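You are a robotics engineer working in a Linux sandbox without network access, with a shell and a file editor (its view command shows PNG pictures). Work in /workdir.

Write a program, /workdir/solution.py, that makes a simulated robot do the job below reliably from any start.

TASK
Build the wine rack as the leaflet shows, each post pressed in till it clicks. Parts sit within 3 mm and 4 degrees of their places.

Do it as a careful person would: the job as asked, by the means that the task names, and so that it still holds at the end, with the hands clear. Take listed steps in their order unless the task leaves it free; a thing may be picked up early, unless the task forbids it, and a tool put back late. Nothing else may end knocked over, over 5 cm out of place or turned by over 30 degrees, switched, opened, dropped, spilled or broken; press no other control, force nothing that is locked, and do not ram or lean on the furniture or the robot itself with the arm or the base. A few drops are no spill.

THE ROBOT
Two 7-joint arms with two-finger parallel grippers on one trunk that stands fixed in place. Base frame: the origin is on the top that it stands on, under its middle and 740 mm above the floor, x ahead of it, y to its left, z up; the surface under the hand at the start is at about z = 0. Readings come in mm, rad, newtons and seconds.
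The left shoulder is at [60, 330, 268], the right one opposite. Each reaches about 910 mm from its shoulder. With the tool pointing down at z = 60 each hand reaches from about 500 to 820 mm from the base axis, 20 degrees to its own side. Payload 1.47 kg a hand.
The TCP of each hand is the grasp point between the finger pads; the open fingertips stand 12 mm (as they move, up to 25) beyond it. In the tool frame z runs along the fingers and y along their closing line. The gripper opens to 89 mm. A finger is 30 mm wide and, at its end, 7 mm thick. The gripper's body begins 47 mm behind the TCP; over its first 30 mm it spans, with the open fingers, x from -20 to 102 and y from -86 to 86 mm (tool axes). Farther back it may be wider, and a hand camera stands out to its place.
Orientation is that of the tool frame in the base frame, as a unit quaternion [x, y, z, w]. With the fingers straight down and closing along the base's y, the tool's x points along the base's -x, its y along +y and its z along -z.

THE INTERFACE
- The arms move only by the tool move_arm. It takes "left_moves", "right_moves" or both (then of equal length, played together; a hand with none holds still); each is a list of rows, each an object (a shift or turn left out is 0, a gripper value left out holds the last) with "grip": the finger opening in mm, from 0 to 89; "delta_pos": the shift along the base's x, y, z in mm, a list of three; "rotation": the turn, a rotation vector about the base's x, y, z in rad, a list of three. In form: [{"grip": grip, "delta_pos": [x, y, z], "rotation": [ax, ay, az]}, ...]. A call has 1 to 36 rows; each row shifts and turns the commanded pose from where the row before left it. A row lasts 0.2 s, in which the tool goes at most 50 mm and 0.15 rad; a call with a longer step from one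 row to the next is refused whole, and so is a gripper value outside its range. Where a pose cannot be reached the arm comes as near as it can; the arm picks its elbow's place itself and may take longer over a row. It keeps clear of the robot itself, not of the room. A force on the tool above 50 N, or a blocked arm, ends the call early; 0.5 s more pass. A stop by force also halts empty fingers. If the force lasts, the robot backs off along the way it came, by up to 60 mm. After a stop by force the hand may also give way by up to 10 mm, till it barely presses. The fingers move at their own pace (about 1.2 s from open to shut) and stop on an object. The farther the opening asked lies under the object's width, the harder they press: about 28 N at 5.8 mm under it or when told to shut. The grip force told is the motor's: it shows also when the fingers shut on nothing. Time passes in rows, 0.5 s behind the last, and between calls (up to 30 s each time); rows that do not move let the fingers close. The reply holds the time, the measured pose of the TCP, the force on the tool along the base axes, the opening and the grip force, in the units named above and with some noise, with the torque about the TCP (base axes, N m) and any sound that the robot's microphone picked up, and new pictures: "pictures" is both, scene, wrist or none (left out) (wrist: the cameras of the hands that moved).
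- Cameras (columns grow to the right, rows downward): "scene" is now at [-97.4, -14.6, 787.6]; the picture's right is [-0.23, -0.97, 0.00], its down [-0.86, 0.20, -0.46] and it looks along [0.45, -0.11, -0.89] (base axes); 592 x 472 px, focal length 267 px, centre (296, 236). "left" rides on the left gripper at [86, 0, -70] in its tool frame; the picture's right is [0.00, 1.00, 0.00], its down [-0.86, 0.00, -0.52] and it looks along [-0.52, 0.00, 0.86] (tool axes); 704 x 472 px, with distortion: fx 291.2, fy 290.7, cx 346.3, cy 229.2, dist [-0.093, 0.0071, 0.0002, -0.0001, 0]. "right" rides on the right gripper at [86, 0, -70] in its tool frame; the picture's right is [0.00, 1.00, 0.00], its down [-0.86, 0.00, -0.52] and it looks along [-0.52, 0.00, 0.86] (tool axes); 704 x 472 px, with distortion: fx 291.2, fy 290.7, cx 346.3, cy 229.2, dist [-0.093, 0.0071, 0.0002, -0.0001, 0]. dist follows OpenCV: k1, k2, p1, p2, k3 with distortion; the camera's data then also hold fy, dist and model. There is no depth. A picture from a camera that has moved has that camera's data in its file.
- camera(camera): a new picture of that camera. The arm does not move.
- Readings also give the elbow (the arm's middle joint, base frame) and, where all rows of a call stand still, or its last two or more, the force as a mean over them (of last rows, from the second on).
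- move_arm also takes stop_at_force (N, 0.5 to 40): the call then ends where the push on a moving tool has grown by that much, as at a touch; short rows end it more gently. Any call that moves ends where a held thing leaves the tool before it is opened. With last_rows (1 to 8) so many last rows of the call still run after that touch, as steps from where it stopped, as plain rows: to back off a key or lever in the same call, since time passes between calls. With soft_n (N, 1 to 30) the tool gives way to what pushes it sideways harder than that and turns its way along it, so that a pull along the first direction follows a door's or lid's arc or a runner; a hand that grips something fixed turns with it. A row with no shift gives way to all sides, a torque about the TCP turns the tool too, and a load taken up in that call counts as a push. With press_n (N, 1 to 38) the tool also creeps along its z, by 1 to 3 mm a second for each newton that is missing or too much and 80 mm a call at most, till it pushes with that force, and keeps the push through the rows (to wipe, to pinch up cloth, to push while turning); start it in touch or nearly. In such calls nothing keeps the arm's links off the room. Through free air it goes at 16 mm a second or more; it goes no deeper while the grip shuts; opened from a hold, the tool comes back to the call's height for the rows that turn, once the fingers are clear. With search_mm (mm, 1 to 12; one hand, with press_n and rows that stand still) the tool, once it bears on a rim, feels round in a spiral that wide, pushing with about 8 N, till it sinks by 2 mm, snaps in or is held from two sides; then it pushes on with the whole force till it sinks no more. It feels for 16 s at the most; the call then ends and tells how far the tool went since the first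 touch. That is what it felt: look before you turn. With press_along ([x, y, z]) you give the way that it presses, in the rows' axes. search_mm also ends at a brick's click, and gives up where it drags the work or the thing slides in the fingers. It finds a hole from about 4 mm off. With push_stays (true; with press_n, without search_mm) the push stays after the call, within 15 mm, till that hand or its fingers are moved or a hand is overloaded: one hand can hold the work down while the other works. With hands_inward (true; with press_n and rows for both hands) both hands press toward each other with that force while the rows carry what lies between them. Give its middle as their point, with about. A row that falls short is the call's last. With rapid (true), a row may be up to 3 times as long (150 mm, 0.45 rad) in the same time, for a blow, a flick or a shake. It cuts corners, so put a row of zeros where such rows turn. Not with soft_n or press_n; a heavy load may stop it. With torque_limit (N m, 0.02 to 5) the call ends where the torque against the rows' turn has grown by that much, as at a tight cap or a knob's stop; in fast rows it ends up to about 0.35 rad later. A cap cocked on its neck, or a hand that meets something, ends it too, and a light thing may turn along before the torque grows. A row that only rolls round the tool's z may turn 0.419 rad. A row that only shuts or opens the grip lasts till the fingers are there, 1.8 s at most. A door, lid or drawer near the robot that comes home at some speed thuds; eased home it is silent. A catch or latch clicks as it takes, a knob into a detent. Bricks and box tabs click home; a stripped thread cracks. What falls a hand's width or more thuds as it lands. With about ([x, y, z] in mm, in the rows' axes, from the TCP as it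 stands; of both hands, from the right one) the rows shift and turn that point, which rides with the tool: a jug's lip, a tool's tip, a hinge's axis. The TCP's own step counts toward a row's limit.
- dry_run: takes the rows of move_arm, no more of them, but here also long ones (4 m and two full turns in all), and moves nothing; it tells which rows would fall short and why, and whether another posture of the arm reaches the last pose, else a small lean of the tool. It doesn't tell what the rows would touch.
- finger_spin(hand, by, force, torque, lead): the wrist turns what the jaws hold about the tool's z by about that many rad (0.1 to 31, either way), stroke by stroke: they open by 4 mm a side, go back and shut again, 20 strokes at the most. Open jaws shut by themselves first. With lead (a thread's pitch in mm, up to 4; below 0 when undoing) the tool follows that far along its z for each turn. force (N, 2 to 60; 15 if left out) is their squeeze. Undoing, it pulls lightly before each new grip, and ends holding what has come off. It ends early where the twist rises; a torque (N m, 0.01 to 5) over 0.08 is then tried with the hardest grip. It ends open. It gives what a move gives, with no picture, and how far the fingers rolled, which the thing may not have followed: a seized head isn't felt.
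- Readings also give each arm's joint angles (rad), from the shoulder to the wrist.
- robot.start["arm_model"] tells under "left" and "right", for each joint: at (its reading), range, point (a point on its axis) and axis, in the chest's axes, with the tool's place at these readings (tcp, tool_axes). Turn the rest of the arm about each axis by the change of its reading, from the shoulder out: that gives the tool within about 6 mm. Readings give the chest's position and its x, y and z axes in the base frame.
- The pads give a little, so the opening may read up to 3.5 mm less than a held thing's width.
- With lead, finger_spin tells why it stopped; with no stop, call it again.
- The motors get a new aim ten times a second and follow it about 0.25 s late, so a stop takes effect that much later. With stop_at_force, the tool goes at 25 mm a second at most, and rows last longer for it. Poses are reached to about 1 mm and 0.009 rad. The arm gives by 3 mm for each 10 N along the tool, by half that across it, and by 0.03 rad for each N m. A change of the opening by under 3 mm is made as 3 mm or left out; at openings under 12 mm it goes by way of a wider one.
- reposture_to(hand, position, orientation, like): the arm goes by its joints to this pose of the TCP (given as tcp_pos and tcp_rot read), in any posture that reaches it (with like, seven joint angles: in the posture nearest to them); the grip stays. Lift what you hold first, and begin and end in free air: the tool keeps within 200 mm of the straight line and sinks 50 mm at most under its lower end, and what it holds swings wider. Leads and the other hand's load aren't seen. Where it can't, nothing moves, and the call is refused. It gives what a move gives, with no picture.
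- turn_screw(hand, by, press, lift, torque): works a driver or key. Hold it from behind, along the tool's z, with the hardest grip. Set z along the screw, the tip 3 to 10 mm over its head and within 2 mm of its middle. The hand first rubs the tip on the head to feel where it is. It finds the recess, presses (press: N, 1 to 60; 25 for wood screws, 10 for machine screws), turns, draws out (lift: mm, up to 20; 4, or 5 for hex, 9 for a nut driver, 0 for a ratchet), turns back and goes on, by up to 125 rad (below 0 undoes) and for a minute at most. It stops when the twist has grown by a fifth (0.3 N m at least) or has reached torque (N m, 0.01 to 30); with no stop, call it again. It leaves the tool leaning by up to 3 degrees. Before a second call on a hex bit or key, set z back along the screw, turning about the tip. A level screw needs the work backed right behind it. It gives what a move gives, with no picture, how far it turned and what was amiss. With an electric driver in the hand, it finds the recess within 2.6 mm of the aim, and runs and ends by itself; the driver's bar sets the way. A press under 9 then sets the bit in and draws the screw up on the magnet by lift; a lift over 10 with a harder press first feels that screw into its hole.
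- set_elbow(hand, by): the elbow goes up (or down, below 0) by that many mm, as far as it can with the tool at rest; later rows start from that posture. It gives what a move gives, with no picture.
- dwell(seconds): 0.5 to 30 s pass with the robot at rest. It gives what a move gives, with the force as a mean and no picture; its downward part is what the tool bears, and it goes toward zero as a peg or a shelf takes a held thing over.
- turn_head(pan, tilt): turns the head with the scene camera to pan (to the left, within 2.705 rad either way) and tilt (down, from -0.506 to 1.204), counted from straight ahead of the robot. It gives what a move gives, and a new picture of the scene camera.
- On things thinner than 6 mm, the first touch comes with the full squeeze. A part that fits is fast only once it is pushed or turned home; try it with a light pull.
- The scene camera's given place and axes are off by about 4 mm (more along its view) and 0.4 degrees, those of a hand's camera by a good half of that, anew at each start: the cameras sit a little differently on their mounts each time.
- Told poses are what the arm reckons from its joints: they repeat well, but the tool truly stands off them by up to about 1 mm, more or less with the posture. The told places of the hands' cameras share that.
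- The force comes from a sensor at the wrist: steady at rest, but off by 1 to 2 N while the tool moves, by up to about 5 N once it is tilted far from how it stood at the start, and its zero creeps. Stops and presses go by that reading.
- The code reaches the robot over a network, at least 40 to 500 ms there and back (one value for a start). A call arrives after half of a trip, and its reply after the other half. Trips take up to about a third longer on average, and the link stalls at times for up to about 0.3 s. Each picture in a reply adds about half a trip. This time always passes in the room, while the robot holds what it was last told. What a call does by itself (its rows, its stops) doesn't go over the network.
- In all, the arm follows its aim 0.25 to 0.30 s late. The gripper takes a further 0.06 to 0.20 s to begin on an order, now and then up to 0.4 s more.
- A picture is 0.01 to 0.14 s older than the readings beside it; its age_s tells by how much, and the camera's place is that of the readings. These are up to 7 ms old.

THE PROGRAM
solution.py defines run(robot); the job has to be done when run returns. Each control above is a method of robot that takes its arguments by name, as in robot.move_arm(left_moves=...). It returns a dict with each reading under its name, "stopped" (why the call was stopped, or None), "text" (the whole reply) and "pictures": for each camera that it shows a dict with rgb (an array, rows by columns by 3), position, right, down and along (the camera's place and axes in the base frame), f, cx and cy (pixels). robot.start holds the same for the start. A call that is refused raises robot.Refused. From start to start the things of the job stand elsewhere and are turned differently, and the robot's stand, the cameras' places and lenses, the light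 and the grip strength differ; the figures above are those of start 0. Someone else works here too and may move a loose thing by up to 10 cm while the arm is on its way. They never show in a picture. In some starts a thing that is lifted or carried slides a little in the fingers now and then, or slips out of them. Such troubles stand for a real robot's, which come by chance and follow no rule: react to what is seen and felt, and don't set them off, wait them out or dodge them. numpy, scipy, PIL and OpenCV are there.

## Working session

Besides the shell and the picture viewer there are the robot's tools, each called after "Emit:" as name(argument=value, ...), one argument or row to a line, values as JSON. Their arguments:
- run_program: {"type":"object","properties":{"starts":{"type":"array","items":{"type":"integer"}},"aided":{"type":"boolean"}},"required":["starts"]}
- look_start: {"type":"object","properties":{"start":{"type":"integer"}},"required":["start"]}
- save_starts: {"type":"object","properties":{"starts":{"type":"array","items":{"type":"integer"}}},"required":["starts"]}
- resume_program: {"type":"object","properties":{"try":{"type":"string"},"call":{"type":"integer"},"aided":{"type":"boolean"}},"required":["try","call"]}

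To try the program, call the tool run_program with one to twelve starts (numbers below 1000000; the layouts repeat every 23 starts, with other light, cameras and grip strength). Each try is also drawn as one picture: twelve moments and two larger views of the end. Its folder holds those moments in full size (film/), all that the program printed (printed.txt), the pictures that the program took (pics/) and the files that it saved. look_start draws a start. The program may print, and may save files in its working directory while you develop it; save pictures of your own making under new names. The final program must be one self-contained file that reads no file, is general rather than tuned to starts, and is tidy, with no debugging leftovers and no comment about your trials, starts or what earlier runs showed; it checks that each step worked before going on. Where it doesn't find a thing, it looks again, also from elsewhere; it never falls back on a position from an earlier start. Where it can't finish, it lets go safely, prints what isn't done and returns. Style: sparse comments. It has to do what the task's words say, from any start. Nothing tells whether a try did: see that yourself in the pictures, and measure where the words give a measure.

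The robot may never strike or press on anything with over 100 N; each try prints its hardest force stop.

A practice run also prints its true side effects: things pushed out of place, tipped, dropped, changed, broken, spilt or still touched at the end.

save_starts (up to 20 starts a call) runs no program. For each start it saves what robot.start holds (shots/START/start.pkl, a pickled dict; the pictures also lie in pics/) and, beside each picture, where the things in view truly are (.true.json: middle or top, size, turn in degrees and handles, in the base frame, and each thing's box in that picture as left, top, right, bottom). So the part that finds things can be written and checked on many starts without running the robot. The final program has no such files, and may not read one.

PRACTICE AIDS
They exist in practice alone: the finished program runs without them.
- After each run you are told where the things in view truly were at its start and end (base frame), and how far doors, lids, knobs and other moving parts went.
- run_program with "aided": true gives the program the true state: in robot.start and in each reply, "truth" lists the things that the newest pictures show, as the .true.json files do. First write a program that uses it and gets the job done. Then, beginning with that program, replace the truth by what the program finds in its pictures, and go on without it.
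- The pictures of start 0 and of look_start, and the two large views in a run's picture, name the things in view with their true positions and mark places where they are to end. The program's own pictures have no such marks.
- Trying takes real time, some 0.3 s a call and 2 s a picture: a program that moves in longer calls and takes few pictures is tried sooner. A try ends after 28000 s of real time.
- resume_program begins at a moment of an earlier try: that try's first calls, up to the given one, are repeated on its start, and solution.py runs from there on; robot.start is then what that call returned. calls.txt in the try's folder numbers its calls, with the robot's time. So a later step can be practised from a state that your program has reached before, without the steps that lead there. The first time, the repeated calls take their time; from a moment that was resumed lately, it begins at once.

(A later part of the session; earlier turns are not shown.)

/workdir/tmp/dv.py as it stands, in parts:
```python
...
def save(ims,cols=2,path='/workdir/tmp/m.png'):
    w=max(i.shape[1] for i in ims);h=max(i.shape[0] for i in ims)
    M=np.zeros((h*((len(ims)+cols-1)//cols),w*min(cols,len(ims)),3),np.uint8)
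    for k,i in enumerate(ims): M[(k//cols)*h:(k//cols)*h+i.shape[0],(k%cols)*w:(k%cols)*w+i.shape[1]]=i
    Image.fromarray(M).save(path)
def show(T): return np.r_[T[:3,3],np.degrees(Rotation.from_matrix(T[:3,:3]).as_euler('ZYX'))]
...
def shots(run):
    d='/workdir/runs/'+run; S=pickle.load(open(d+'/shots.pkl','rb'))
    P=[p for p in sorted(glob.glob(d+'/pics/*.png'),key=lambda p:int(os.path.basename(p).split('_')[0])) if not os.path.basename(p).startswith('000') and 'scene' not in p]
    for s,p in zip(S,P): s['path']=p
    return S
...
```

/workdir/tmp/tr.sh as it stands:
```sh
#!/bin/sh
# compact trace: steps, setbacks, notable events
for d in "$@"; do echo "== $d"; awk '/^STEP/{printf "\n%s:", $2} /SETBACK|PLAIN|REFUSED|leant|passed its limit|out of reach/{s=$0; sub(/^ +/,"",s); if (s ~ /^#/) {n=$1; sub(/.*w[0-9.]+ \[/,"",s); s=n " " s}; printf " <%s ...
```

```bash
cd /workdir; cat src/b_shapes.py src/e_arm.py
```

```text
from a_geom import *  # DEV


# ---------------------------------------------------------------- shapes (mm)

PEG_X, PEG_Y, PEG_LENGTH = 110.0, 65.0, 14.0
THIN_PEG, THICK_PEG, HOLE_R = 4.3, 5.7, 5.85
BOARD, RAIL_HEIGHT, POST_BODY, WIDTH = 22.0, 36.0, 66.0, 22.0
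TIER = RAIL_HEIGHT + POST_BODY
HOLDER_SOCKETS = (-97.5, -32.5, 32.5, 97.5)
SIGNS = (-1, 1)


def box(centre, half, rot=np.eye(3), round_=False):
    """A solid as rows: centre, three axes, half sizes, and a flag for a cylinder along z."""
    return np.vstack([centre, np.asarray(rot).T, half, [round_, 0, 0]]).astype(float)


def span(x, y, z):
    low, high = np.sort([x, y, z]).T
    return box((low + high) / 2, (high - low) / 2)


def placed(T, solids):
    """Solids (n, 6, 3) carried by one frame or by a stack of frames."""
    out = np.broadcast_to(solids, T.shape[:-2] + solids.shape).copy()
    out[..., :4, :] = solids[:, :4] @ np.swapaxes(T[..., None, :3, :3], -1, -2)
    out[..., 0, :] += T[..., None, :3, 3]
    return out


def grown(solids, by):
    out = solids.copy()
    out[..., 4, :] += by
    return out


def lowest(solids):
    return solids[..., 0, 2] - (np.abs(solids[..., 1:4, 2]) * solids[..., 4, :]).sum(-1)


def highest(solids):
    return 2 * solids[..., 0, 2] - lowest(solids)


class Shape:
    """Sharp edges, round sides, points on the faces and solids of a part, about its own middle."""

    def __init__(self, colour):
        self.colour = colour
        self.edges, self.sides, self.skin, self.solids = [], [], [], []

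    def edge(self, points, tangents, face_a, face_b, weight):
        rows = np.broadcast_arrays(points, tangents, face_a, face_b, np.full(3, float(weight)))
        self.edges.append(np.stack(rows, 1))

    def line(self, a, b, face_a, face_b, weight=1.0, step=5.0):
        a, b = np.array(a, float), np.array(b, float)
        count = max(1, round((np.linalg.norm(b - a) - 3) / step))
        t = (np.arange(count)[:, None] + 0.5) / count
        self.edge(a + t * (b - a), unit(b - a), face_a, face_b, weight)

    def ring(self, centre, radius, up, outward, weight=1.0, count=16):
        angle = np.arange(count) * 2 * np.pi / count
        radial = np.stack([np.cos(angle), np.sin(angle), 0 * angle], 1)
        self.edge(centre + radius * radial, np.cross(EZ, radial), up * EZ, outward * radial, weight)

    def rod(self, x, y, z, radius, weight=1.0, step=3.0):
        self.solids.append(box([x, y, np.mean(z)], [radius, radius, abs(z[1] - z[0]) / 2], round_=True))
        self.sides += [[x, y, h, radius, weight] for h in np.arange(min(z) + 2, max(z) - 1.9, step)]

    def peg(self, x, y, foot, up, radius):
        self.rod(x, y, (foot, foot + up * (PEG_LENGTH - 0.5)), radius, 1.5, 2.0)
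        self.ring([x, y, foot + up * (PEG_LENGTH - 1.2)], radius - 0.1, up, 1)

    def slab(self, x, y, z, weight=1.0, step=5.0, skip=()):
        limits = np.array([x, y, z], float)
        for along in range(3):
            i, j = [k for k in range(3) if k != along]
            for si, sj in itertools.product((0, 1), repeat=2):
                if (along, sj) in skip:
                    continue
                ends = np.zeros((2, 3))
                ends[:, along], ends[:, i], ends[:, j] = limits[along], limits[i, si], limits[j, sj]
                self.line(*ends, SIGNS[si] * np.eye(3)[i], SIGNS[sj] * np.eye(3)[j], weight, step)
        self.solids.append(span(x, y, z))

    def paint(self, xs, ys, zs, normal):
        self.skin += [[point, normal] for point in itertools.product(xs, ys, zs)]

    def finish(self):
        self.edges = np.concatenate(self.edges)
        self.sides = np.array(self.sides, float).reshape(-1, 5)
        self.skin, self.solids = np.array(self.skin, float), np.array(self.solids)
        low = (self.solids[:, 0] - self.solids[:, 4]).min(0)
        high = (self.solids[:, 0] + self.solids[:, 4]).max(0)
        self.half = (high - low) / 2
        return self


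def base_shape():
    shape = Shape("base")
    shape.slab((-134.6, 134.6), (-87.6, 87.6), (-17.6, 3.2), 0.5, 7.0)
    for sx, sy in itertools.product(SIGNS, SIGNS):
        shape.peg(sx * PEG_X, sy * PEG_Y, 4, 1, THIN_PEG)
    shape.paint(np.linspace(-125, 125, 9), np.linspace(-78, 78, 6), [4], EZ)
    return shape.finish()


def rail_shape(colour, notch, depth, middle=47.0):
    shape, top, side = Shape(colour), RAIL_HEIGHT / 2, WIDTH / 2
    shape.slab((-125, 125), (-side, side), (-top, top), skip=[(0, 1)])
    shape.solids = [span((-125, 125), (-side, side), (-top, top - depth))]
    inner, outer = middle - notch, middle + notch
    for x in ((-125, -outer), (-inner, inner), (outer, 125)):
        shape.solids.append(span(x, (-side, side), (top - depth - 2, top)))
        for s in SIGNS:
            shape.line([x[0], s * side, top], [x[1], s * side, top], s * EY, EZ)
    radius = (notch ** 2 + depth ** 2) / (2 * depth)
    opening = math.asin(notch / radius)
    angle = np.linspace(-0.85, 0.85, round(notch / 2))[:, None] * opening
    inward = -np.sin(angle) * EX + np.cos(angle) * EZ
    for s, t in itertools.product(SIGNS, SIGNS):
        x = s * middle + t * notch
        wall = -t * math.sin(opening) * EX + math.cos(opening) * EZ
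        shape.line([x, -side, top], [x, side, top], wall, EZ, step=2.5)
        centre = np.array([s * middle, t * side, top - depth + radius])
        shape.edge(centre - radius * inward, np.cross(inward, EY), t * EY, inward, 1.0)
        shape.ring([s * PEG_X, 0, t * top], HOLE_R, t, -1, 1.5, 20)
    xs = np.linspace(-120, 120, 25)
    shape.paint([-120, -95, -85, -8, 0, 8, 85, 95, 120], [-5, 5], [top], EZ)
    shape.paint(xs[np.abs(np.abs(xs) - PEG_X) > 8], [0], [-top], -EZ)
    for s in SIGNS:
        shape.paint(xs, [s * side], [-4], s * EY)
    return shape.finish()


def post_shape():
    shape = Shape("black")
    shape.rod(0, 0, (-POST_BODY / 2, POST_BODY / 2), WIDTH / 2 - 0.2)
    for s in SIGNS:
        shape.ring([0, 0, s * (POST_BODY / 2 - 0.4)], WIDTH / 2 - 0.3, s, 1, 1.0, 24)
        shape.peg(0, 0, s * POST_BODY / 2, s, THIN_PEG if s > 0 else THICK_PEG)
    for angle in np.arange(8) * np.pi / 4:
        out = np.array([math.cos(angle), math.sin(angle), 0])
        shape.paint([out[0] * 10], [out[1] * 10], np.linspace(-26, 26, 7), out)
    return shape.finish()


def bar_shape():
    shape, side = Shape("red"), WIDTH / 2
    shape.slab((-79.6, 79.6), (-side + 0.4, side - 0.4), (-1.4, 15.4), step=4.0)
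    xs = np.linspace(-50, 50, 11)
    for s in SIGNS:
        shape.peg(s * PEG_Y, 0, -2, -1, THICK_PEG)
        shape.paint(xs, [s * side], [7], s * EY)
        shape.paint(xs, [-5, 5], [7 + 9 * s], s * EZ)
    return shape.finish()


def holder_shape():
    """The block that the posts come in; its x axis runs under their row."""
    shape = Shape("ochre")
    shape.slab((-122.5, 122.5), (-24, 80), (-9, 9), 0.6, 7.0)
    for s in SIGNS:
        shape.ring([s * PEG_Y, 60, 9], 6.5, 1, -1)
    shape.paint(np.linspace(-115, 115, 11), [22, 40, 70], [9], EZ)
    return shape.finish()


def leaflet_shape():
    """The board that shows the steps, upright on the middle of its foot."""
    shape = Shape("cream")
    shape.line([0, -211, 0], [0, 211, 0], -EX, -EZ, step=8.0)
    for s in SIGNS:
        shape.line([0, s * 211, 0], [0, s * 211, 297], -EX, s * EY, step=6.0)
    shape.solids.append(span((0, 330), (-211, 211), (0, 320)))
    return shape.finish()


LEAFLET = leaflet_shape()
SHAPES = {"base": base_shape(), "neck rail": rail_shape("pine", 15.1, 10.8),
          "bottle rail": rail_shape("walnut", 32.0, 16.0), "post": post_shape(),
          "top bar": bar_shape(), "holder": holder_shape()}


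def joined(shapes, poses):
    """Upright shapes as one."""
    whole = Shape(shapes[0].colour)
    for shape, pose in zip(shapes, poses):
        edges, sides = shape.edges.copy(), shape.sides.copy()
        edges[:, :4] = edges[:, :4] @ pose[:3, :3].T
        edges[:, 0] += pose[:3, 3]
        sides[:, :3] = apply(pose, sides[:, :3])
        whole.edges.append(edges)
        whole.sides += list(sides)
        whole.solids += list(placed(pose, shape.solids))
    whole.skin = shapes[0].skin
    return whole.finish()


def fingertip(opening):
    """How far the fingertips stand beyond the TCP."""
    return math.sqrt(55.0 ** 2 - (opening / 2 - 9) ** 2) - 30


def gripper_solids(opening):
    """Fingers first (six solids), then the body, the camera and the wrist."""
    tip, inside = fingertip(opening), opening / 2
    knuckle = np.array([np.interp(opening, [22, 40, 60, 89], v) for v in ([55, 64, 73, 81], [-44, -50, -58, -69])])
    root = np.array([inside + 10, tip - 46])
    along = unit(knuckle - root)
    solids = []
    for s in SIGNS:
        solids.append(span((-15.5, 15.5), (s * inside, s * (inside + 7.5)), (tip - 10, tip)))
        solids.append(span((-15.5, 15.5), (s * inside, s * (inside + 13)), (tip - 42, tip - 10)))
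        solids.append(span((-17, 17), (s * inside, s * (inside + 16)), (-60, tip - 42)))
    for s in SIGNS:
        middle = (root + knuckle) / 2
        rot = np.array([[1, 0, 0], [0, s * along[0], -along[1]], [0, along[1], s * along[0]]])
        solids.append(box([0, s * middle[0], middle[1]], [10, np.linalg.norm(knuckle - root) / 2 + 5, 8], rot))
        solids.append(span((-8, 8), (s * 45, s * (knuckle[0] + 7)), (-92, knuckle[1])))
    solids += [span((-24, 31), (-52, 52), (-80, -47)), span((-36, 38), (-52, 52), (-160, -80)),
               span((38, 80), (-6, 6), (-125, -88)), span((72, 114), (-16, 16), (-100, -54)),
               span((-42, 42), (-42, 42), (-215, -160))]
    return np.array(solids)


# ---------------------------------------------------------------- clearances

def extent(solids):
    return (np.abs(solids[..., 1:4, :]) * solids[..., 4, :, None]).sum(-2)


def nearest_in(solids, points):
    """The nearest point of each box, or of each cylinder's axis."""
    half = solids[:, 4] * np.where(solids[:, 5, :1] > 0, EZ, 1)
    local = np.clip(times(solids[:, 1:4], points - solids[:, 0]), -half, half)
    return solids[:, 0] + (local[:, :, None] * solids[:, 1:4]).sum(1)


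def gaps(a, b):
    """A lower bound on the distance of each pair of solids, below zero where they overlap."""
    on_b = nearest_in(b, nearest_in(a, nearest_in(b, a[:, 0])))
    crossed = np.cross(a[:, 1:4, None], b[:, None, 1:4]).reshape(-1, 9, 3)
    normals = np.concatenate([a[:, 1:4], b[:, 1:4], crossed, (on_b - nearest_in(a, on_b))[:, None]], 1)
    normals = unit(normals + 1e-6 * EZ)
    gap = np.abs(times(normals, b[:, 0] - a[:, 0]))
    for solids in (a, b):
        x, y, z = np.moveaxis(np.abs(normals @ np.swapaxes(solids[:, 1:4], 1, 2)) * solids[:, None, 4], -1, 0)
        gap -= z + np.where(solids[:, 5, :1] > 0, np.hypot(x, y), x + y)
    return gap.max(1)


def clearance(movers, others, cap=30.0):
    """The least gap, up to `cap`, from each set of movers (n, m, 6, 3) to the other solids."""
    apart = (np.abs(movers[:, :, None, 0] - others[..., None, :, 0, :])
             - extent(movers)[:, :, None] - extent(others)[..., None, :, :])
    n, i, j = np.nonzero((apart < cap).all(-1))
    least = np.full(len(movers), float(cap))
    np.minimum.at(least, n, gaps(movers[n, i], others[j] if others.ndim == 3 else others[n, j]))
    return least


def slab_below(height):
    return span((-2000, 2000), (-2000, 2000), (-100, height))[None]


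def sunk(shape, pose, others):
    """How deep a part in this pose would be in the table or, pegs aside, in the other solids."""
    own = placed(pose, shape.solids)
    bodies = [solids[solids[:, 4, 0] > HOLE_R] for solids in (own, others)]
    return -min(lowest(own).min(), clearance(bodies[0][None], bodies[1])[0])
from c_search import *  # DEV
from d_kin import *  # DEV


# ---------------------------------------------------------------- one arm

ALONG_Y = rotvec(EX * np.pi / 2)
POLE = np.array([box([0, 0, 45], [52, 52, 47], round_=True), span((-45, 58), (-28, 28), (0, 175)),
                 span((-35, 35), (-28, 28), (0, 700)), span((-150, 35), (-70, 70), (690, 860))])
LIMBS = [(0, span((-50, 50), (-55, 65), (-112, 0))), (0, box([0, 38, 0], [52, 52, 90], ALONG_Y, True)),
         (1, span((-50, 50), (-46, 128), (0, 160))), (1, box([0, 0, 195], [46, 46, 55], round_=True)),
         (2, span((-42, 55), (-55, 70), (215, 315))), (2, box([52, -12, 293], [50, 50, 92], ALONG_Y, True)),
         (3, span((-68, 30), (-104, 52), (285, 410))), (3, box([-25, 0, 455], [46, 46, 60], round_=True)),
         (4, span((-65, 12), (-88, 52), (510, 680))), (5, span((-142, 15), (-55, 55), (590, 680)))]
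JOINT_SWEEP = np.array([600, 650, 450, 550, 280, 300, 120])
REST_TURNS = np.linspace(0.5, 1.7, 4)


def lineage(node):
    return [node[0]] + (lineage(node[1]) if node[1] else [])


class Arm:
    """An arm's state, its solids and its ways through free air."""

    def __init__(self, name, start):
        self.name, self.side = name, 1 if name == "left" else -1
        chest = frame(start["chest position"], np.array(start["chest axes"]).T)
        self.kin = Kinematics(start["arm_model"][name], chest)
        at_shoulder = frame(self.kin.shoulder)
        mirrored = at_shoulder @ np.diag([1, -self.side, 1, 1])  # the limbs are given for the right arm
        self.limbs = [(joint, placed(mirrored, solid[None])) for joint, solid in LIMBS]
        self.column = placed(at_shoulder, np.array([box([0, 0, -190], [65, 65, 80], round_=True),
                                                    span((-110, 0), (-30, 30), (-270, -200))]))
        self.sweep = placed(at_shoulder, box([0, 0, 55], [145, 145, 110], round_=True)[None])
        self.lens = Lens()
        self.held, self.grasp, self.in_hand = None, None, np.eye(4)
        self.read(start)
        self.aim, self.landings = self.pose, 1
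        self.shunned, self.rest_turn = np.zeros((0, 7)), REST_TURNS[0]

    def read(self, reply):
        self.pose = frame(reply[self.name + "_tcp_pos"], Rotation.from_quat(reply[self.name + "_tcp_rot"]).as_matrix())
        self.q = np.array(reply[self.name + "_joint angles"], float)
        self.force = np.array(reply[self.name + "_force"], float)
        self.opening = max(float(reply[self.name + "_gripper_width"]), 0.0)
        if self.held:
            self.held.pose = self.pose @ self.in_hand

    def take(self, part, grasp, in_hand=None):
        self.held, self.grasp, self.in_hand = part, grasp, inverse(grasp.pose) if in_hand is None else in_hand
        part.pose = self.pose @ self.in_hand

    def landed(self, goal):
        """Keeps track of the commanded pose, round which the tool lands with a little scatter."""
        shift, spin = gap_between(self.pose, goal)
        self.landings = self.landings + 1 if shift < 2 and spin < 0.02 else 1
        self.aim = twisted(goal, np.concatenate(step_between(goal, self.pose)) / min(self.landings, 6))

    def give(self, force):
        """The twist by which the arm yields to a force on the tool."""
        J = self.kin.jacobian(self.q)[1]
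        return 0.115 * J @ J[:3].T @ force / np.repeat([1, 300], 3) + np.r_[0.26 * force, 0, 0, 0]

    def shun(self, posture):
        self.shunned = np.vstack([self.shunned, posture])

    def rest(self):
        """Elbow upright, hand out to the side, and the shoulder's hub turned away from the work."""
        return np.array([self.rest_turn, -0.12, -0.8 - self.rest_turn, 1.7, 0, 1.6, self.q[6].clip(-2.5, 2.5)])

    def is_parked(self):
        return gap_between(self.pose, self.kin.forward(self.rest()))[0] < 30 and abs(self.q[0] - self.rest_turn) < 0.3

    def hub_room(self, turns, obstacles):
        """The gap round the hub, which stands out from the shoulder, at these angles of the first joint."""
        return clearance(placed(self.kin.links(np.outer(turns, np.eye(7)[0]))[:, 0], self.limbs[1][1]), obstacles, 20)

    def free_turns(self, obstacles):
        """The range of the first joint that the hub can sweep from its rest."""
        turns = np.linspace(self.kin.low[0], self.kin.high[0], 50)
        blocked = turns[self.hub_room(turns, obstacles) < 6]
        return (blocked[blocked < self.rest_turn].max(initial=-np.inf), blocked[blocked > self.rest_turn].min(initial=np.inf))

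    def hand(self, opening=None):
        """The gripper's solids in the tool frame, with those of what it holds first."""
        load = placed(self.in_hand, self.held.shape.solids) if self.held else NO_SOLIDS
        return np.concatenate([load, gripper_solids(self.opening if opening is None else opening)])

    def solids_at(self, postures, hand):
        links = self.kin.links(postures)
        limbs = np.concatenate([placed(links[:, joint], solid) for joint, solid in self.limbs], 1)
        return limbs, placed(links[:, 6] @ self.kin.tool, hand)

    def solids(self, posture=None, hand=None):
        limbs, hand = self.solids_at((self.q if posture is None else posture)[None], self.hand() if hand is None else hand)
        return np.concatenate([self.column, limbs[0], hand[0]])

    def own_room(self, limbs, hand, cap=30.0):
        far = np.concatenate([limbs[:, 8:], hand], 1)
        return np.min([clearance(far, self.column, cap + 9) - 9, clearance(far, limbs[:, :4], cap + 9) - 9,
                       clearance(hand[:, :-1], limbs[:, 4:9], cap) + 10], 0)

    def room(self, postures, hand, groups, cap=30.0):
        """Each posture's gaps to each group of obstacles and to the arm itself."""
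        limbs, hand = self.solids_at(postures, hand)
        movers = np.concatenate([limbs[:, 1:], hand], 1)
        return np.stack([clearance(movers, group, cap) for group in groups] + [self.own_room(limbs, hand, cap)], 1)

    def berth(self, parked=False):
        """The space round this arm that the other one has to keep out of."""
        solids = self.solids(self.rest(), NO_SOLIDS) if parked else self.solids()
        return np.concatenate([grown(solids[:2], 10), grown(solids[2:10], 27), grown(solids[10:], 8)])

    def awkwardness(self, postures):
        """Low for postures with the elbow up, the wrist unfolded and every joint far from its ends."""
        elbow = self.kin.links(postures)[..., 3, :, :] @ np.append(self.kin.points[3], 1)
        return (6 * np.maximum(0.45 - self.kin.slack(postures), 0) + np.maximum(500 - elbow[..., 2], 0) / 150
                + 4 * np.maximum(0.35 - postures[..., 5], 0) + 4 * np.maximum(0.75 - postures[..., 3], 0)
                + 0.25 * np.abs(postures[..., [2, 4]]).sum(-1))

    def stance(self, poses, hand, obstacles, near=None):
        """The best posture at the first pose from which the arm can follow the others, and its cost."""
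        postures, (low, high) = self.kin.postures(poses[-1]), self.free_turns(obstacles)
        postures = postures[(self.kin.slack(postures) > 0.12) & (low < postures[:, 0]) & (postures[:, 0] < high)]
        if not len(postures):
            return None, np.inf
        travel = np.abs(postures - (self.q if near is None else near))
        cost = self.awkwardness(postures) + 0.25 * travel.max(1) + 0.05 * travel.sum(1)
        order = np.argsort(cost)
        for batch in (order[:12], order[12:200:4]):
            if not len(batch):
                break
            paths = self.kin.follow(postures[batch], poses[::-1])
            good = (self.kin.slack(np.nan_to_num(paths, nan=9.0)) > 0.12).all(1)
            paths, batch = paths[good], batch[good]
            if not len(batch):
                continue
            ends = paths[:, [0, -1]].reshape(-1, 7)
            limbs, at_hand = self.solids_at(ends, hand)
            room = np.minimum(clearance(limbs[:, 1:], obstacles, 40), self.own_room(limbs, at_hand, 40)).reshape(-1, 2).min(1)
            agility = np.linalg.svd(self.kin.jacobian(paths)[1], compute_uv=False).min((1, 2))
            total = (cost[batch] + self.awkwardness(paths[:, -1]) - self.awkwardness(paths[:, 0]) / 2
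                     + 30 * np.maximum(0.18 - agility, 0)
                     + np.where(room > 6, (40 - room) / 20, np.inf)
                     + 3 * (np.abs(paths[:, -1, None] - self.shunned).max(-1) < 0.4).sum(1))
            if np.isfinite(total.min()):
                return paths[total.argmin(), -1], total.min()
        return None, np.inf

    def route(self, goal, groups, random, direct=True):
        """Postures joined by straight lines in joint space that lead to the goal through free air."""
        hand, ends = self.hand(), np.array([self.q, goal])
        tight = np.minimum(self.room(ends, hand, groups) - 3, 18)

        def advance(a, b):
            """How far the line from a toward b is free."""
            line = np.linspace(a, b, 2 + int(np.abs(b - a) @ JOINT_SWEEP / 25))
            away = np.abs(line[:, None] - ends) @ JOINT_SWEEP
            need = np.minimum((tight + 0.03 * np.maximum(away[..., None] - 60, 0)).min(1), 18)
            for k in range(1, len(line), 16):
                blocked = (self.room(line[k:k + 16], hand, groups, 20) < need[k:k + 16]).any(1)
                if blocked.any():
                    return line[max(k + blocked.argmax() - 2, 0)]
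            return b

        def grow(tree, toward):
            parent = min(tree, key=lambda node: np.abs(node[0] - toward) @ JOINT_SWEEP)
            reached = advance(parent[0], toward)
            if reached is toward or np.abs(reached - parent[0]) @ JOINT_SWEEP > 70:
                tree.append((reached, parent))
                return reached
            return None

        if direct and advance(self.q, goal) is goal:
            return [goal]
        trees = [[(end, None)] for end in ends]
        for attempt, via in enumerate(self.detours(ends, random, direct)):
            reached = grow(trees[attempt % 2], via) if np.isfinite(via).all() else None
            if reached is not None and grow(trees[1 - attempt % 2], reached) is reached:
                path = lineage(trees[0][-1])[::-1] + lineage(trees[1][-1])[1:]
                way, at = [], 0
                while at < len(path) - 1:
                    at = next(k for k in range(len(path) - 1, at, -1) if k == at + 1
                              or (at or k < len(path) - 1) and advance(path[at], path[k]) is path[k])
                    way.append(path[at])
                return way
        return None

    def detours(self, ends, random, plain):
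        """Postures to try on the way, for each end in turn: first straight above it, then ever wilder ones."""
        poses = self.kin.forward(ends)
        ceiling = max(poses[:, 2, 3].max() + 60, 450)
        for lift in (80, 160, 260) if plain else ():
            for end, pose in zip(ends, poses):
                heights = np.linspace(0, min(lift, ceiling - pose[2, 3]), 8)
                via = self.kin.follow(end, [shifted(pose, height * EZ) for height in heights])[-1]
                yield via.clip(self.kin.low + 0.08, self.kin.high - 0.08)
        for attempt in range(900):
            via = np.average(ends, 0, random.random(2) + 1e-6) + (0.08 + attempt / 600) * random.normal(size=7)
            via = via.clip(self.kin.low + 0.15, self.kin.high - 0.15)
            if self.kin.forward(via)[2, 3] < ceiling + attempt / 5:
                yield via

    def stride(self, goal):
        """The farthest posture toward the goal that the robot will go to along the straight joint line."""
        for share in (1, 0.5, 0.33, 0.2, 0.1):
            line = np.linspace(self.q, self.q + share * (goal - self.q), 13)
            points = self.kin.forward(line)[:, :3, 3]
            off = np.linalg.norm(points - np.linspace(points[0], points[-1], 13), axis=1).max()
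            if off < 130 and points[:, 2].min() > points[[0, -1], 2].min() - 30 and np.abs(line[-1] - self.q).max() < 2.6:
                break
        return line[-1]
```

```bash
cd /workdir; cat tmp/r3.py | head -60; cat tmp/x_drop.py; cat x.sh; cat tmp/fake.py | head -70; ls runs | tail -30
```

```text
from dv import *
ims=[]
for s in (111,113,114,116,117,118,121,122,123):
    S=shots(f'024_start{s}'); P=S[-1]['parts']; base=[p for k,p,h in P if k=='base'][0]
    out=[]
    for k,p,h in P:
        l=inverse(base)@p
        seated=abs(abs(l[1,3])-65)<3 and l[2,2]>.99 and (abs(l[0,3])<3 or abs(abs(l[0,3])-110)<3)
        if k not in('base','holder') and not seated and abs(l[0,3])<220 and abs(l[1,3])<170: out.append((k,show(l).round().tolist()))
    print(s,show(base)[:4].round(),out)
from i_build import *  # DEV


class Dropper(Builder):
    def __init__(self, robot):
        super().__init__(robot)
        self.dice = np.random.default_rng(int(abs(sum(robot.start["pictures"]["scene"]["position"])) * 1000))
        d = self.dice
        self.todo = {int(d.choice([1, 2, 3, 4, 5, 6, 7, 8])), int(d.choice([7, 8, 9, 10, 11, 12, 13, 14])), int(d.choice([13, 14, 15, 16]))}
        report("DROPS", self.todo)

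    def put_in(self, hold, number):
        if number in self.todo:
            self.todo.remove(number)
            arm = hold.arm
            self.travel(arm, hold.posture)
            goal = shifted(arm.pose, np.r_[self.dice.uniform(-50, 50, 2), 0])
            if self.go_to(arm, [goal]) or True:
                report("DROP", number, arm.held.kind, show(inverse(self.rack[0].pose) @ arm.held.pose))
                self.grip(arm, 50)
                self.grip(arm, 0)
        super().put_in(hold, number)


def run(robot):
    Dropper(robot).build()
#!/bin/sh
cd /workdir && python tmp/build.py src/a_geom.py src/b_shapes.py src/c_vision.py src/c_search.py src/d_kin.py src/e_arm.py src/f_rig.py src/g_lookout.py src/h_plan.py src/z_dev.py src/i_build.py $1 && python -m py_compile solution.py
from dv import *
from f_rig import *
import f_rig
f_rig.trace=lambda *a:None; f_rig.keep_picture=lambda *a:None
class Fake:
    class Refused(Exception): pass
    def __init__(s,n):
        s.start=pickle.load(open(f'/workdir/shots/{n%23}/start.pkl','rb')); s.state=dict(s.start); s.t=0; s.n=0
        chest=frame(s.start['chest position'],np.array(s.start['chest axes']).T)
        s.K={h:Kinematics(s.start['arm_model'][h],chest) for h in HANDS}; s.state['stopped']=None
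    def put(s,h,q):
        T=s.K[h].forward(q); s.state.update({h+'_joint angles':list(q),h+'_tcp_pos':list(T[:3,3]),h+'_tcp_rot':list(Rotation.from_matrix(T[:3,:3]).as_quat()),'text':''}); s.n+=1; return dict(s.state)
    def reposture_to(s,hand,position,orientation,like):
        s.t+=.8+1.2*np.abs(np.array(like)-s.state[hand+'_joint angles']).max(); return s.put(hand,np.array(like))
    def move_arm(s,left_moves=None,right_moves=None,**kw):
        h='left' if left_moves else 'right'; q=np.array(s.state[h+'_joint angles']); T=s.K[h].forward(q); P=[]
        for r in left_moves or right_moves:
            T=frame(T[:3,3]+r.get('delta_pos',[0,0,0]),rotvec(r.get('rotation',[0,0,0]))@T[:3,:3]); P.append(T)
            if 'grip' in r: s.state[h+'_gripper_width']=max(r['grip'],22)
        s.t+=.5+.2*len(P); q0=q; path=s.K[h].follow(q,P); q=path[-1]; assert np.isfinite(q).all() and s.K[h].slack(q)>0, (h,q0,path,show(P[0]),show(P[-1]))
        return s.put(h,q)
021_start86
021_start88
021_start89
021_start90
021_start91
022_start0
023_start100
023_start104
023_start105
023_start109
023_start110
023_start93
023_start95
023_start99
024_start111
024_start112
024_start113
024_start114
024_start115
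024_start116
024_start117
024_start118
024_start119
024_start121
024_start122
024_start123
025_start111
025_start114
025_start116
025_start123
```

```bash
cd /workdir; cat src/a_geom.py; cat tmp/p1.py; cat tmp/x_end.py | tail -50
```

```text
"""Builds the wine rack: base, then rails and posts tier by tier, then the two top bars."""
import collections
import functools
import itertools
import math

import cv2
import numpy as np
from numpy.linalg import inv as inverse
from scipy import ndimage
from scipy.spatial.transform import Rotation

HANDS = ("left", "right")
EX, EY, EZ = np.eye(3)


# ---------------------------------------------------------------- rigid frames

def unit(v):
    v = np.asarray(v, float)
    return v / np.maximum(np.linalg.norm(v, axis=-1, keepdims=True), 1e-12)


def frame(pos=(0, 0, 0), rot=None):
    T = np.eye(4)
    T[:3, 3] = pos
    if rot is not None:
        T[:3, :3] = rot
    return T


def rotvec(v):
    return Rotation.from_rotvec(v).as_matrix()


def turn(axis, angle):
    return frame(rot=rotvec(np.asarray(axis, float) * angle))


def times(R, v):
    return np.einsum("...ij,...j->...i", R, v)


def apply(T, points):
    return np.asarray(points, float) @ T[:3, :3].T + T[:3, 3]


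def shifted(T, by):
    return frame(T[:3, 3] + by, T[:3, :3])


def step_between(A, B):
    """Shift and rotation vector (base axes) that lead from A to B."""
    return B[:3, 3] - A[:3, 3], Rotation.from_matrix(B[:3, :3] @ A[:3, :3].T).as_rotvec()


def gap_between(A, B):
    shift, spin = step_between(A, B)
    return np.linalg.norm(shift), np.linalg.norm(spin)


def blend(A, B, t):
    shift, spin = step_between(A, B)
    return frame(A[:3, 3] + t * shift, rotvec(t * spin) @ A[:3, :3])


def tool_down(pos, yaw, lean=0.0):
    """Fingers down, the camera looking toward `yaw`; `lean` tips the view down."""
    return frame(pos, rotvec(EZ * yaw) @ rotvec(EY * lean) @ np.diag([-1.0, 1.0, -1.0]))


def heading(T):
    return math.atan2(T[1, 0], T[0, 0])
from fake import *
import g_lookout,h_plan,i_build; from i_build import *
for m in (g_lookout,h_plan,i_build): m.report=c_search.report; m.show=show; m.CALLS=[0]
def world(s):
    B=Builder(Fake(s)); B.parts=truth(s); s%=23
    for p in B.parts:
        if p.kind=='top bar' and p.tilt==90: p.pose=p.pose@frame([0,0,0])
    if s==12: B.parts.append(Part('top bar',frame([144,-484,16])@turn(EZ,1.3)@turn(EX,np.pi)))
    B.rack={0:p for p in B.parts if p.kind=="base"}; B.scenery=span((730,1500),(-1500,1500),(0,330))[None]
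    return B
def sim(s,verbose=True):
    B=world(s); out=[]; t0=time.time()
    for a in B.arms: a.rest_turn = REST_TURNS[a.hub_room(REST_TURNS, placed(B.rack[0].pose, WHOLE_RACK)).argmax()]; B.park(a)
    for n in range(1,17):
        kind=B.steps[n][0]; t=time.time(); c=B.plan_fetch([p for p in B.loose() if p.kind==kind],B.seat(n))
        if not c: out.append('NONE '+kind+str([show(p.pose) for p in B.loose() if p.kind==kind])); break
        part,h=c; a=h.arm; g=show(h.grasp.pose@DOWNWARD); tp=time.time()-t
        try:
            B.park(B.other(a)); B.grip(a,h.opening); B.travel(a,h.posture); B.move(a,h.tool); B.grip(a,0)
            a.held,a.grasp,a.in_hand=part,h.grasp,inverse(h.grasp.pose); B.move(a,shifted(h.tool,HOVER*way_out(h.tool)))
            put=B.seat_hold(a,kind,B.seat(n),a.grasp); rel=''
            if not put:
                gv,tk=B.plan_meeting(a,part,a.grasp,B.seat(n)); b=tk.arm
                B.travel(a,gv.posture); B.move(a,gv.tool); B.grip(b,44); B.travel(b,tk.posture); B.move(b,tk.tool)
                a.held=None; b.held,b.grasp,b.in_hand=part,tk.grasp,inverse(tk.grasp.pose); B.move(a,a.pose@frame(-70*EZ)); B.park(a); a=b
                put=B.seat_hold(a,kind,B.seat(n),a.grasp); rel=' RELAY %s %s'%(np.round(gv.tool[:3,3]),np.round(show(tk.grasp.pose@DOWNWARD)))
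            B.travel(a,put.posture); B.move(a,put.tool); a.held=None; part.pose=B.seat(n); B.rack[n]=part; B.grip(a,44); B.move(a,shifted(put.tool,90*EZ))
        except Exception as e:
            import traceback; out.append('FAIL %s %r'%(kind,e)); break
        out.append('%s%s(%.0f,%.0f°,o%.0f c%.1f/%.1f %.0fs)%s'%(kind[0],h.arm.name[0].upper(),g[0] if kind!='post' else g[2],g[4],h.opening,h.cost,put.cost,tp,rel))
    print(s,'cpu %.0f robot %.0f'%(time.time()-t0,B.robot.t),' '.join(out),flush=True)
if __name__=='__main__':
    for s in map(int,sys.argv[1:]): sim(s)
        opts = [(h.cost + 10 * B.grudges[p], p, h) for p in rails for a in B.arms for h in [B.hold(a, p.kind, p.pose, end_grasp(along, pitch), [p])] if h]
        if not opts:
            continue
        _, part, hold = min(opts, key=lambda o: o[0])
        B.grudges[part] += 1
        report("END", along, pitch, part.kind)
        try:
            B.pick(part, hold)
            arm = hold.arm
            B.move(arm, shifted(arm.pose, 80 * EZ), 40)
            B.move(arm, shifted(arm.pose, -80 * EZ), 40)
            B.see_in_hand(arm, B.look(arm))
            report("   part", show(part.pose), robot.dwell(seconds=1)["text"].replace("\n", " ")[:0])
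            B.move(arm, shifted(hold.tool, -5 * EZ), 5, stop_at_force=5)
            B.let_go(arm, hold.opening)
        except Setback as e:
            report("SETBACK", e)
            B.withdraw()
            if B.busy_arm():
                return
    for pitch, force in ((0, 5), (0.9, 5)):
        opts = []
        for p in [p for p in B.loose() if p.kind in RAILS and not B.grudges[p]]:
            for s in SIGNS:
                g = Grasp(turn(EZ, (s < 0) * np.pi) @ turn(EY, pitch) @ DOWNWARD @ frame(-fingertip(0) * EZ), 0, 0)
                tool = p.pose @ frame([s * 95, 0, 18 + 15 * math.sin(pitch)]) @ g.pose
                if clearance(placed(p.pose @ frame([s * 60, 0, 1]), p.shape.solids)[None], B.solids([p]))[0] < 5:
                    continue
                for a in B.arms:
                    q, c = a.stance([shifted(tool, 80 * EZ), tool, shifted(tool, s * 60 * p.pose[:3, 0])], gripper_solids(0), B.obstacles(a, [p], True))
                    if q is not None and clearance(placed(tool, gripper_solids(0))[None], B.obstacles(a, [p], True))[0] > 5:
                        opts.append((c, p, a, q, tool, s))
        if not opts:
            continue
        _, part, arm, q, tool, s = min(opts, key=lambda o: o[0])
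        B.grudges[part] += 1
        B.park(B.other(arm))
        B.grip(arm, 0)
        B.travel(arm, q)
        B.reach(arm, shifted(tool, 15 * EZ))
        B.move(arm, shifted(tool, -10 * EZ), 3, stop_at_force=3)
        before = part.pose
        B.rows(arm, [{"delta_pos": (s * 5 * part.pose[:3, 0]).tolist()}] * 12, press_n=force, press_along=[0, 0, -1])
        B.move(arm, shifted(arm.pose, 100 * EZ), 30)
        B.grip(arm, 89)
        views = B.views_round(part.position)
        fit = max((fit_sliding(part.shape, before @ frame([s * d, 0, 0]), views, B.screens(part), ON_TABLE) for d in (0, 30, 60)), key=lambda f: f.support)
        part.pose = fit.pose
        report("DRAG", pitch, s, show(inverse(before) @ fit.pose), fit.support)
    print("done")
```

```bash
cd /workdir/tmp; python r3.py; sh tr.sh 024_start119 | tail -42 | cut -c1-230 | head -30
```

```text
111 [307.  63.  17. 174.] []
113 [ 390. -135.   19.   67.] [('top bar', [217.0, 120.0, -5.0, 100.0, -0.0, -1.0]), ('post', [-113.0, -37.0, 51.0, -157.0, -0.0, 1.0])]
114 [247.  51.  19.  41.] []
116 [227.  82.  18.  96.] []
117 [238. -94.  18. 154.] [('post', [-0.0, 23.0, 14.0, -59.0, -88.0, 76.0])]
118 [265. 110.  19. 169.] [('bottle rail', [-0.0, 62.0, 235.0, -180.0, -0.0, -0.0]), ('bottle rail', [-17.0, 104.0, -1.0, -0.0, 0.0, 0.0])]
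121 [470. 110.  17.  -1.] [('post', [-120.0, -14.0, 15.0, -26.0, -83.0, 97.0])]
122 [206. -84.  18.  67.] []
123 [295. 175.  18. 175.] [('bottle rail', [-7.0, 106.0, -0.0, 0.0, 0.0, 0.0]), ('post', [-152.0, -71.0, 28.0, -165.0, 0.0, 0.0])]
== 024_start119
 | 1: l search rack(-6,0,2.9°) | 2: l search | 3: l | 4: l | 5: l search | 6: l | 7: l | 8: l <SETBACK the bottle rail slipped out of the left hand> | 8: l | 9: l | 10: l | 11: l <SETBACK the post slipped out of the left hand> | 1
```

```bash
cd /workdir; ls runs/024_start111 | head -20; ls runs/024_start111/film | tail -4; cat tmp/dv.py | head -50; cat runs/024_start1{11,14,16,22}/printed.txt | cut -c1-200
```

```text
calls.txt
film
film.png
pics
printed.txt
shots.pkl
solution.py
trace.txt
08_419s.png
09_518s.png
10_727s.png
11_846s.png
import sys; sys.path.insert(0,'/workdir/src')
from c_search import *
import c_search
import pickle,json,time
from PIL import Image
np.set_printoptions(precision=2,suppress=True,linewidth=160)
def tcp(r,h): return frame(r[h+'_tcp_pos'],Rotation.from_quat(r[h+'_tcp_rot']).as_matrix())
def truth(s):
    th={}
    for c in ['scene','left','right']:
        for t in json.load(open(f'/workdir/shots/{s%23}/pics/000_{c}.true.json'))['things']: th[(t['name'],tuple(t['centre']))]=t
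    parts=[]
    for t in th.values():
        k={'wine rack base':'base','rack post':'post'}.get(t['name'],t['name']); yaw=np.radians(t['yaw'])
        R=rotvec(EZ*yaw)
        if k=='top bar': R=R@rotvec(EZ*np.pi/2)@rotvec(EX*np.radians(t['tilt']))
        p=Part(k,frame(t['centre'],R)); p.tilt=t['tilt']
        if k!='post': parts.append(p)
    ps=np.array([t['centre'] for t in th.values() if t['name']=='rack post']); x0=ps[:,0].min()
    for y,yaw in ((ps[:,1].max(),0),(ps[:,1].min(),np.pi)):
        parts.append(Part('holder',frame([x0+97.5,y,9],rotvec(EZ*yaw))))
        for i in range(4): parts.append(Part('post',frame([x0+65*i,y,51])))
    return parts
def besides(parts):
    return lambda p: np.concatenate([NO_SOLIDS]+[grown(o.solids,-.5) for o in parts if o is not p])
def draw(view,parts,k=2,rot=True,crop=None,others=None):
    im=cv2.resize(np.clip(view.image,0,255).astype(np.uint8),None,fx=k,fy=k,interpolation=cv2.INTER_CUBIC)
    for p in parts:
        m=Matches(view,p.shape,p.pose,besides(others or parts)(p),1.0)
        if not len(m.points): continue
        r=m.linearise(p.pose)[0]
        for u,e,w in zip(view.project(apply(p.pose,m.points)),r,m.weights):
            c=(0,255,0) if (abs(e)<.6 and w>.1) else (0,100,255) if (abs(e)<1.2 and w>.1) else (255,0,0)
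            x,y=np.round((u+.5)*k-.5).astype(int); im[y:y+1+(k>2),x:x+1+(k>2)]=c
            if k<=2: cv2.circle(im,(int(x),int(y)),1,c,-1)
    if rot: im=im[::-1,::-1]
    if crop: im=im[crop[1]*k:crop[3]*k,crop[0]*k:crop[2]*k]
    return np.ascontiguousarray(im)
def save(ims,cols=2,path='/workdir/tmp/m.png'):
    w=max(i.shape[1] for i in ims);h=max(i.shape[0] for i in ims)
    M=np.zeros((h*((len(ims)+cols-1)//cols),w*min(cols,len(ims)),3),np.uint8)
    for k,i in enumerate(ims): M[(k//cols)*h:(k//cols)*h+i.shape[0],(k%cols)*w:(k%cols)*w+i.shape[1]]=i
    Image.fromarray(M).save(path)
def show(T): return np.r_[T[:3,3],np.degrees(Rotation.from_matrix(T[:3,:3]).as_euler('ZYX'))]
import glob,os
def shots(run):
    d='/workdir/runs/'+run; S=pickle.load(open(d+'/shots.pkl','rb'))
    P=[p for p in sorted(glob.glob(d+'/pics/*.png'),key=lambda p:int(os.path.basename(p).split('_')[0])) if not os.path.basename(p).startswith('000') and 'scene' not in p]
    for s,p in zip(S,P): s['path']=p
    return S
Not done, as no bottle rail can be reached. Still to be put in: 1 x bottle rail, 2 x top bar
Not done, as no neck rail can be reached. Still to be put in: 1 x neck rail, 1 x bottle rail, 2 x top bar
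Not done, as no neck rail can be reached. Still to be put in: 1 x neck rail, 1 x bottle rail, 2 x top bar
solution.py:2042: UserWarning: Gimbal lock detected. Setting third angle to zero since it is not possible to uniquely determine all angles.
  arm = self.busy_arm() or self.fetch(kind, parts, self.seat(number))
Not done, as no neck rail can be reached. Still to be put in: 1 x neck rail, 1 x bottle rail, 2 x top bar
```

```bash
cd /workdir/tmp; cat > r4.py <<'E'
from dv import *
for s in (111,114,116,122):
    S=shots(f'024_start{s}'); P=S[-1]['parts']; base=[p for k,p,h in P if k=='base'][0]
    print(s,[(k,show(inverse(base)@p).round().tolist()) for k,p,h in P if 'rail' in k and not(abs(abs((inverse(base)@p)[1,3])-65)<3 and abs((inverse(base)@p)[0,3])<3)])
E
python r4.py 2>/dev/null; for s in 111 114 116 122; do tail -n 400 ../runs/024_start$s/trace.txt | grep -v '^   #' | tail -12 | cut -c1-170; echo; done
```

```text
111 []
114 [('bottle rail', [-123.0, -245.0, -1.0, -42.0, -0.0, -0.0])]
116 [('bottle rail', [-346.0, -67.0, 0.0, -90.0, 0.0, 0.0])]
122 [('bottle rail', [-168.0, -301.0, -0.0, -68.0, -0.0, 0.0])]
STEP 14 bottle rail call 437
SETBACK no bottle rail can be reached
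STEP 14 bottle rail call 437
SETBACK no bottle rail can be reached
STEP 14 bottle rail call 437
SETBACK no bottle rail can be reached
STEP 14 bottle rail call 437
SETBACK no bottle rail can be reached
STEP 14 bottle rail call 437
SETBACK no bottle rail can be reached
STEP 14 bottle rail call 437
SETBACK no bottle rail can be reached

STEP 13 neck rail call 358
SETBACK no neck rail can be reached
STEP 13 neck rail call 358
SETBACK no neck rail can be reached
STEP 13 neck rail call 358
SETBACK no neck rail can be reached
STEP 13 neck rail call 358
SETBACK no neck rail can be reached
STEP 13 neck rail call 358
SETBACK no neck rail can be reached
STEP 13 neck rail call 358
SETBACK no neck rail can be reached

STEP 13 neck rail call 509
SETBACK no neck rail can be reached
STEP 13 neck rail call 509
SETBACK no neck rail can be reached
STEP 13 neck rail call 509
SETBACK no neck rail can be reached
STEP 13 neck rail call 509
SETBACK no neck rail can be reached
STEP 13 neck rail call 509
SETBACK no neck rail can be reached
STEP 13 neck rail call 509
SETBACK no neck rail can be reached

STEP 13 neck rail call 372
SETBACK no neck rail can be reached
STEP 13 neck rail call 372
SETBACK no neck rail can be reached
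STEP 13 neck rail call 372
SETBACK no neck rail can be reached
STEP 13 neck rail call 372
SETBACK no neck rail can be reached
STEP 13 neck rail call 372
SETBACK no neck rail can be reached
STEP 13 neck rail call 372
SETBACK no neck rail can be reached
```

```bash
cd /workdir/tmp; python - <<'E'
from PIL import Image
import glob
ims=[]
for s in (111,114,116,122):
    im=Image.open(f'/workdir/runs/024_start{s}/film.png'); w,h=im.size; print(im.size)
    ims.append(im.crop((0,int(h*0.55),w,h)))
w,h=ims[0].size
M=Image.new('RGB',(2*w,2*h))
for k,i in enumerate(ims): M.paste(i,((k%2)*w,(k//2)*h))
M.thumbnail((2000,2000)); M.save('m.png')
E
```

```text
(1280, 1000)
(1280, 1000)
(1280, 1000)
(1280, 1000)
```

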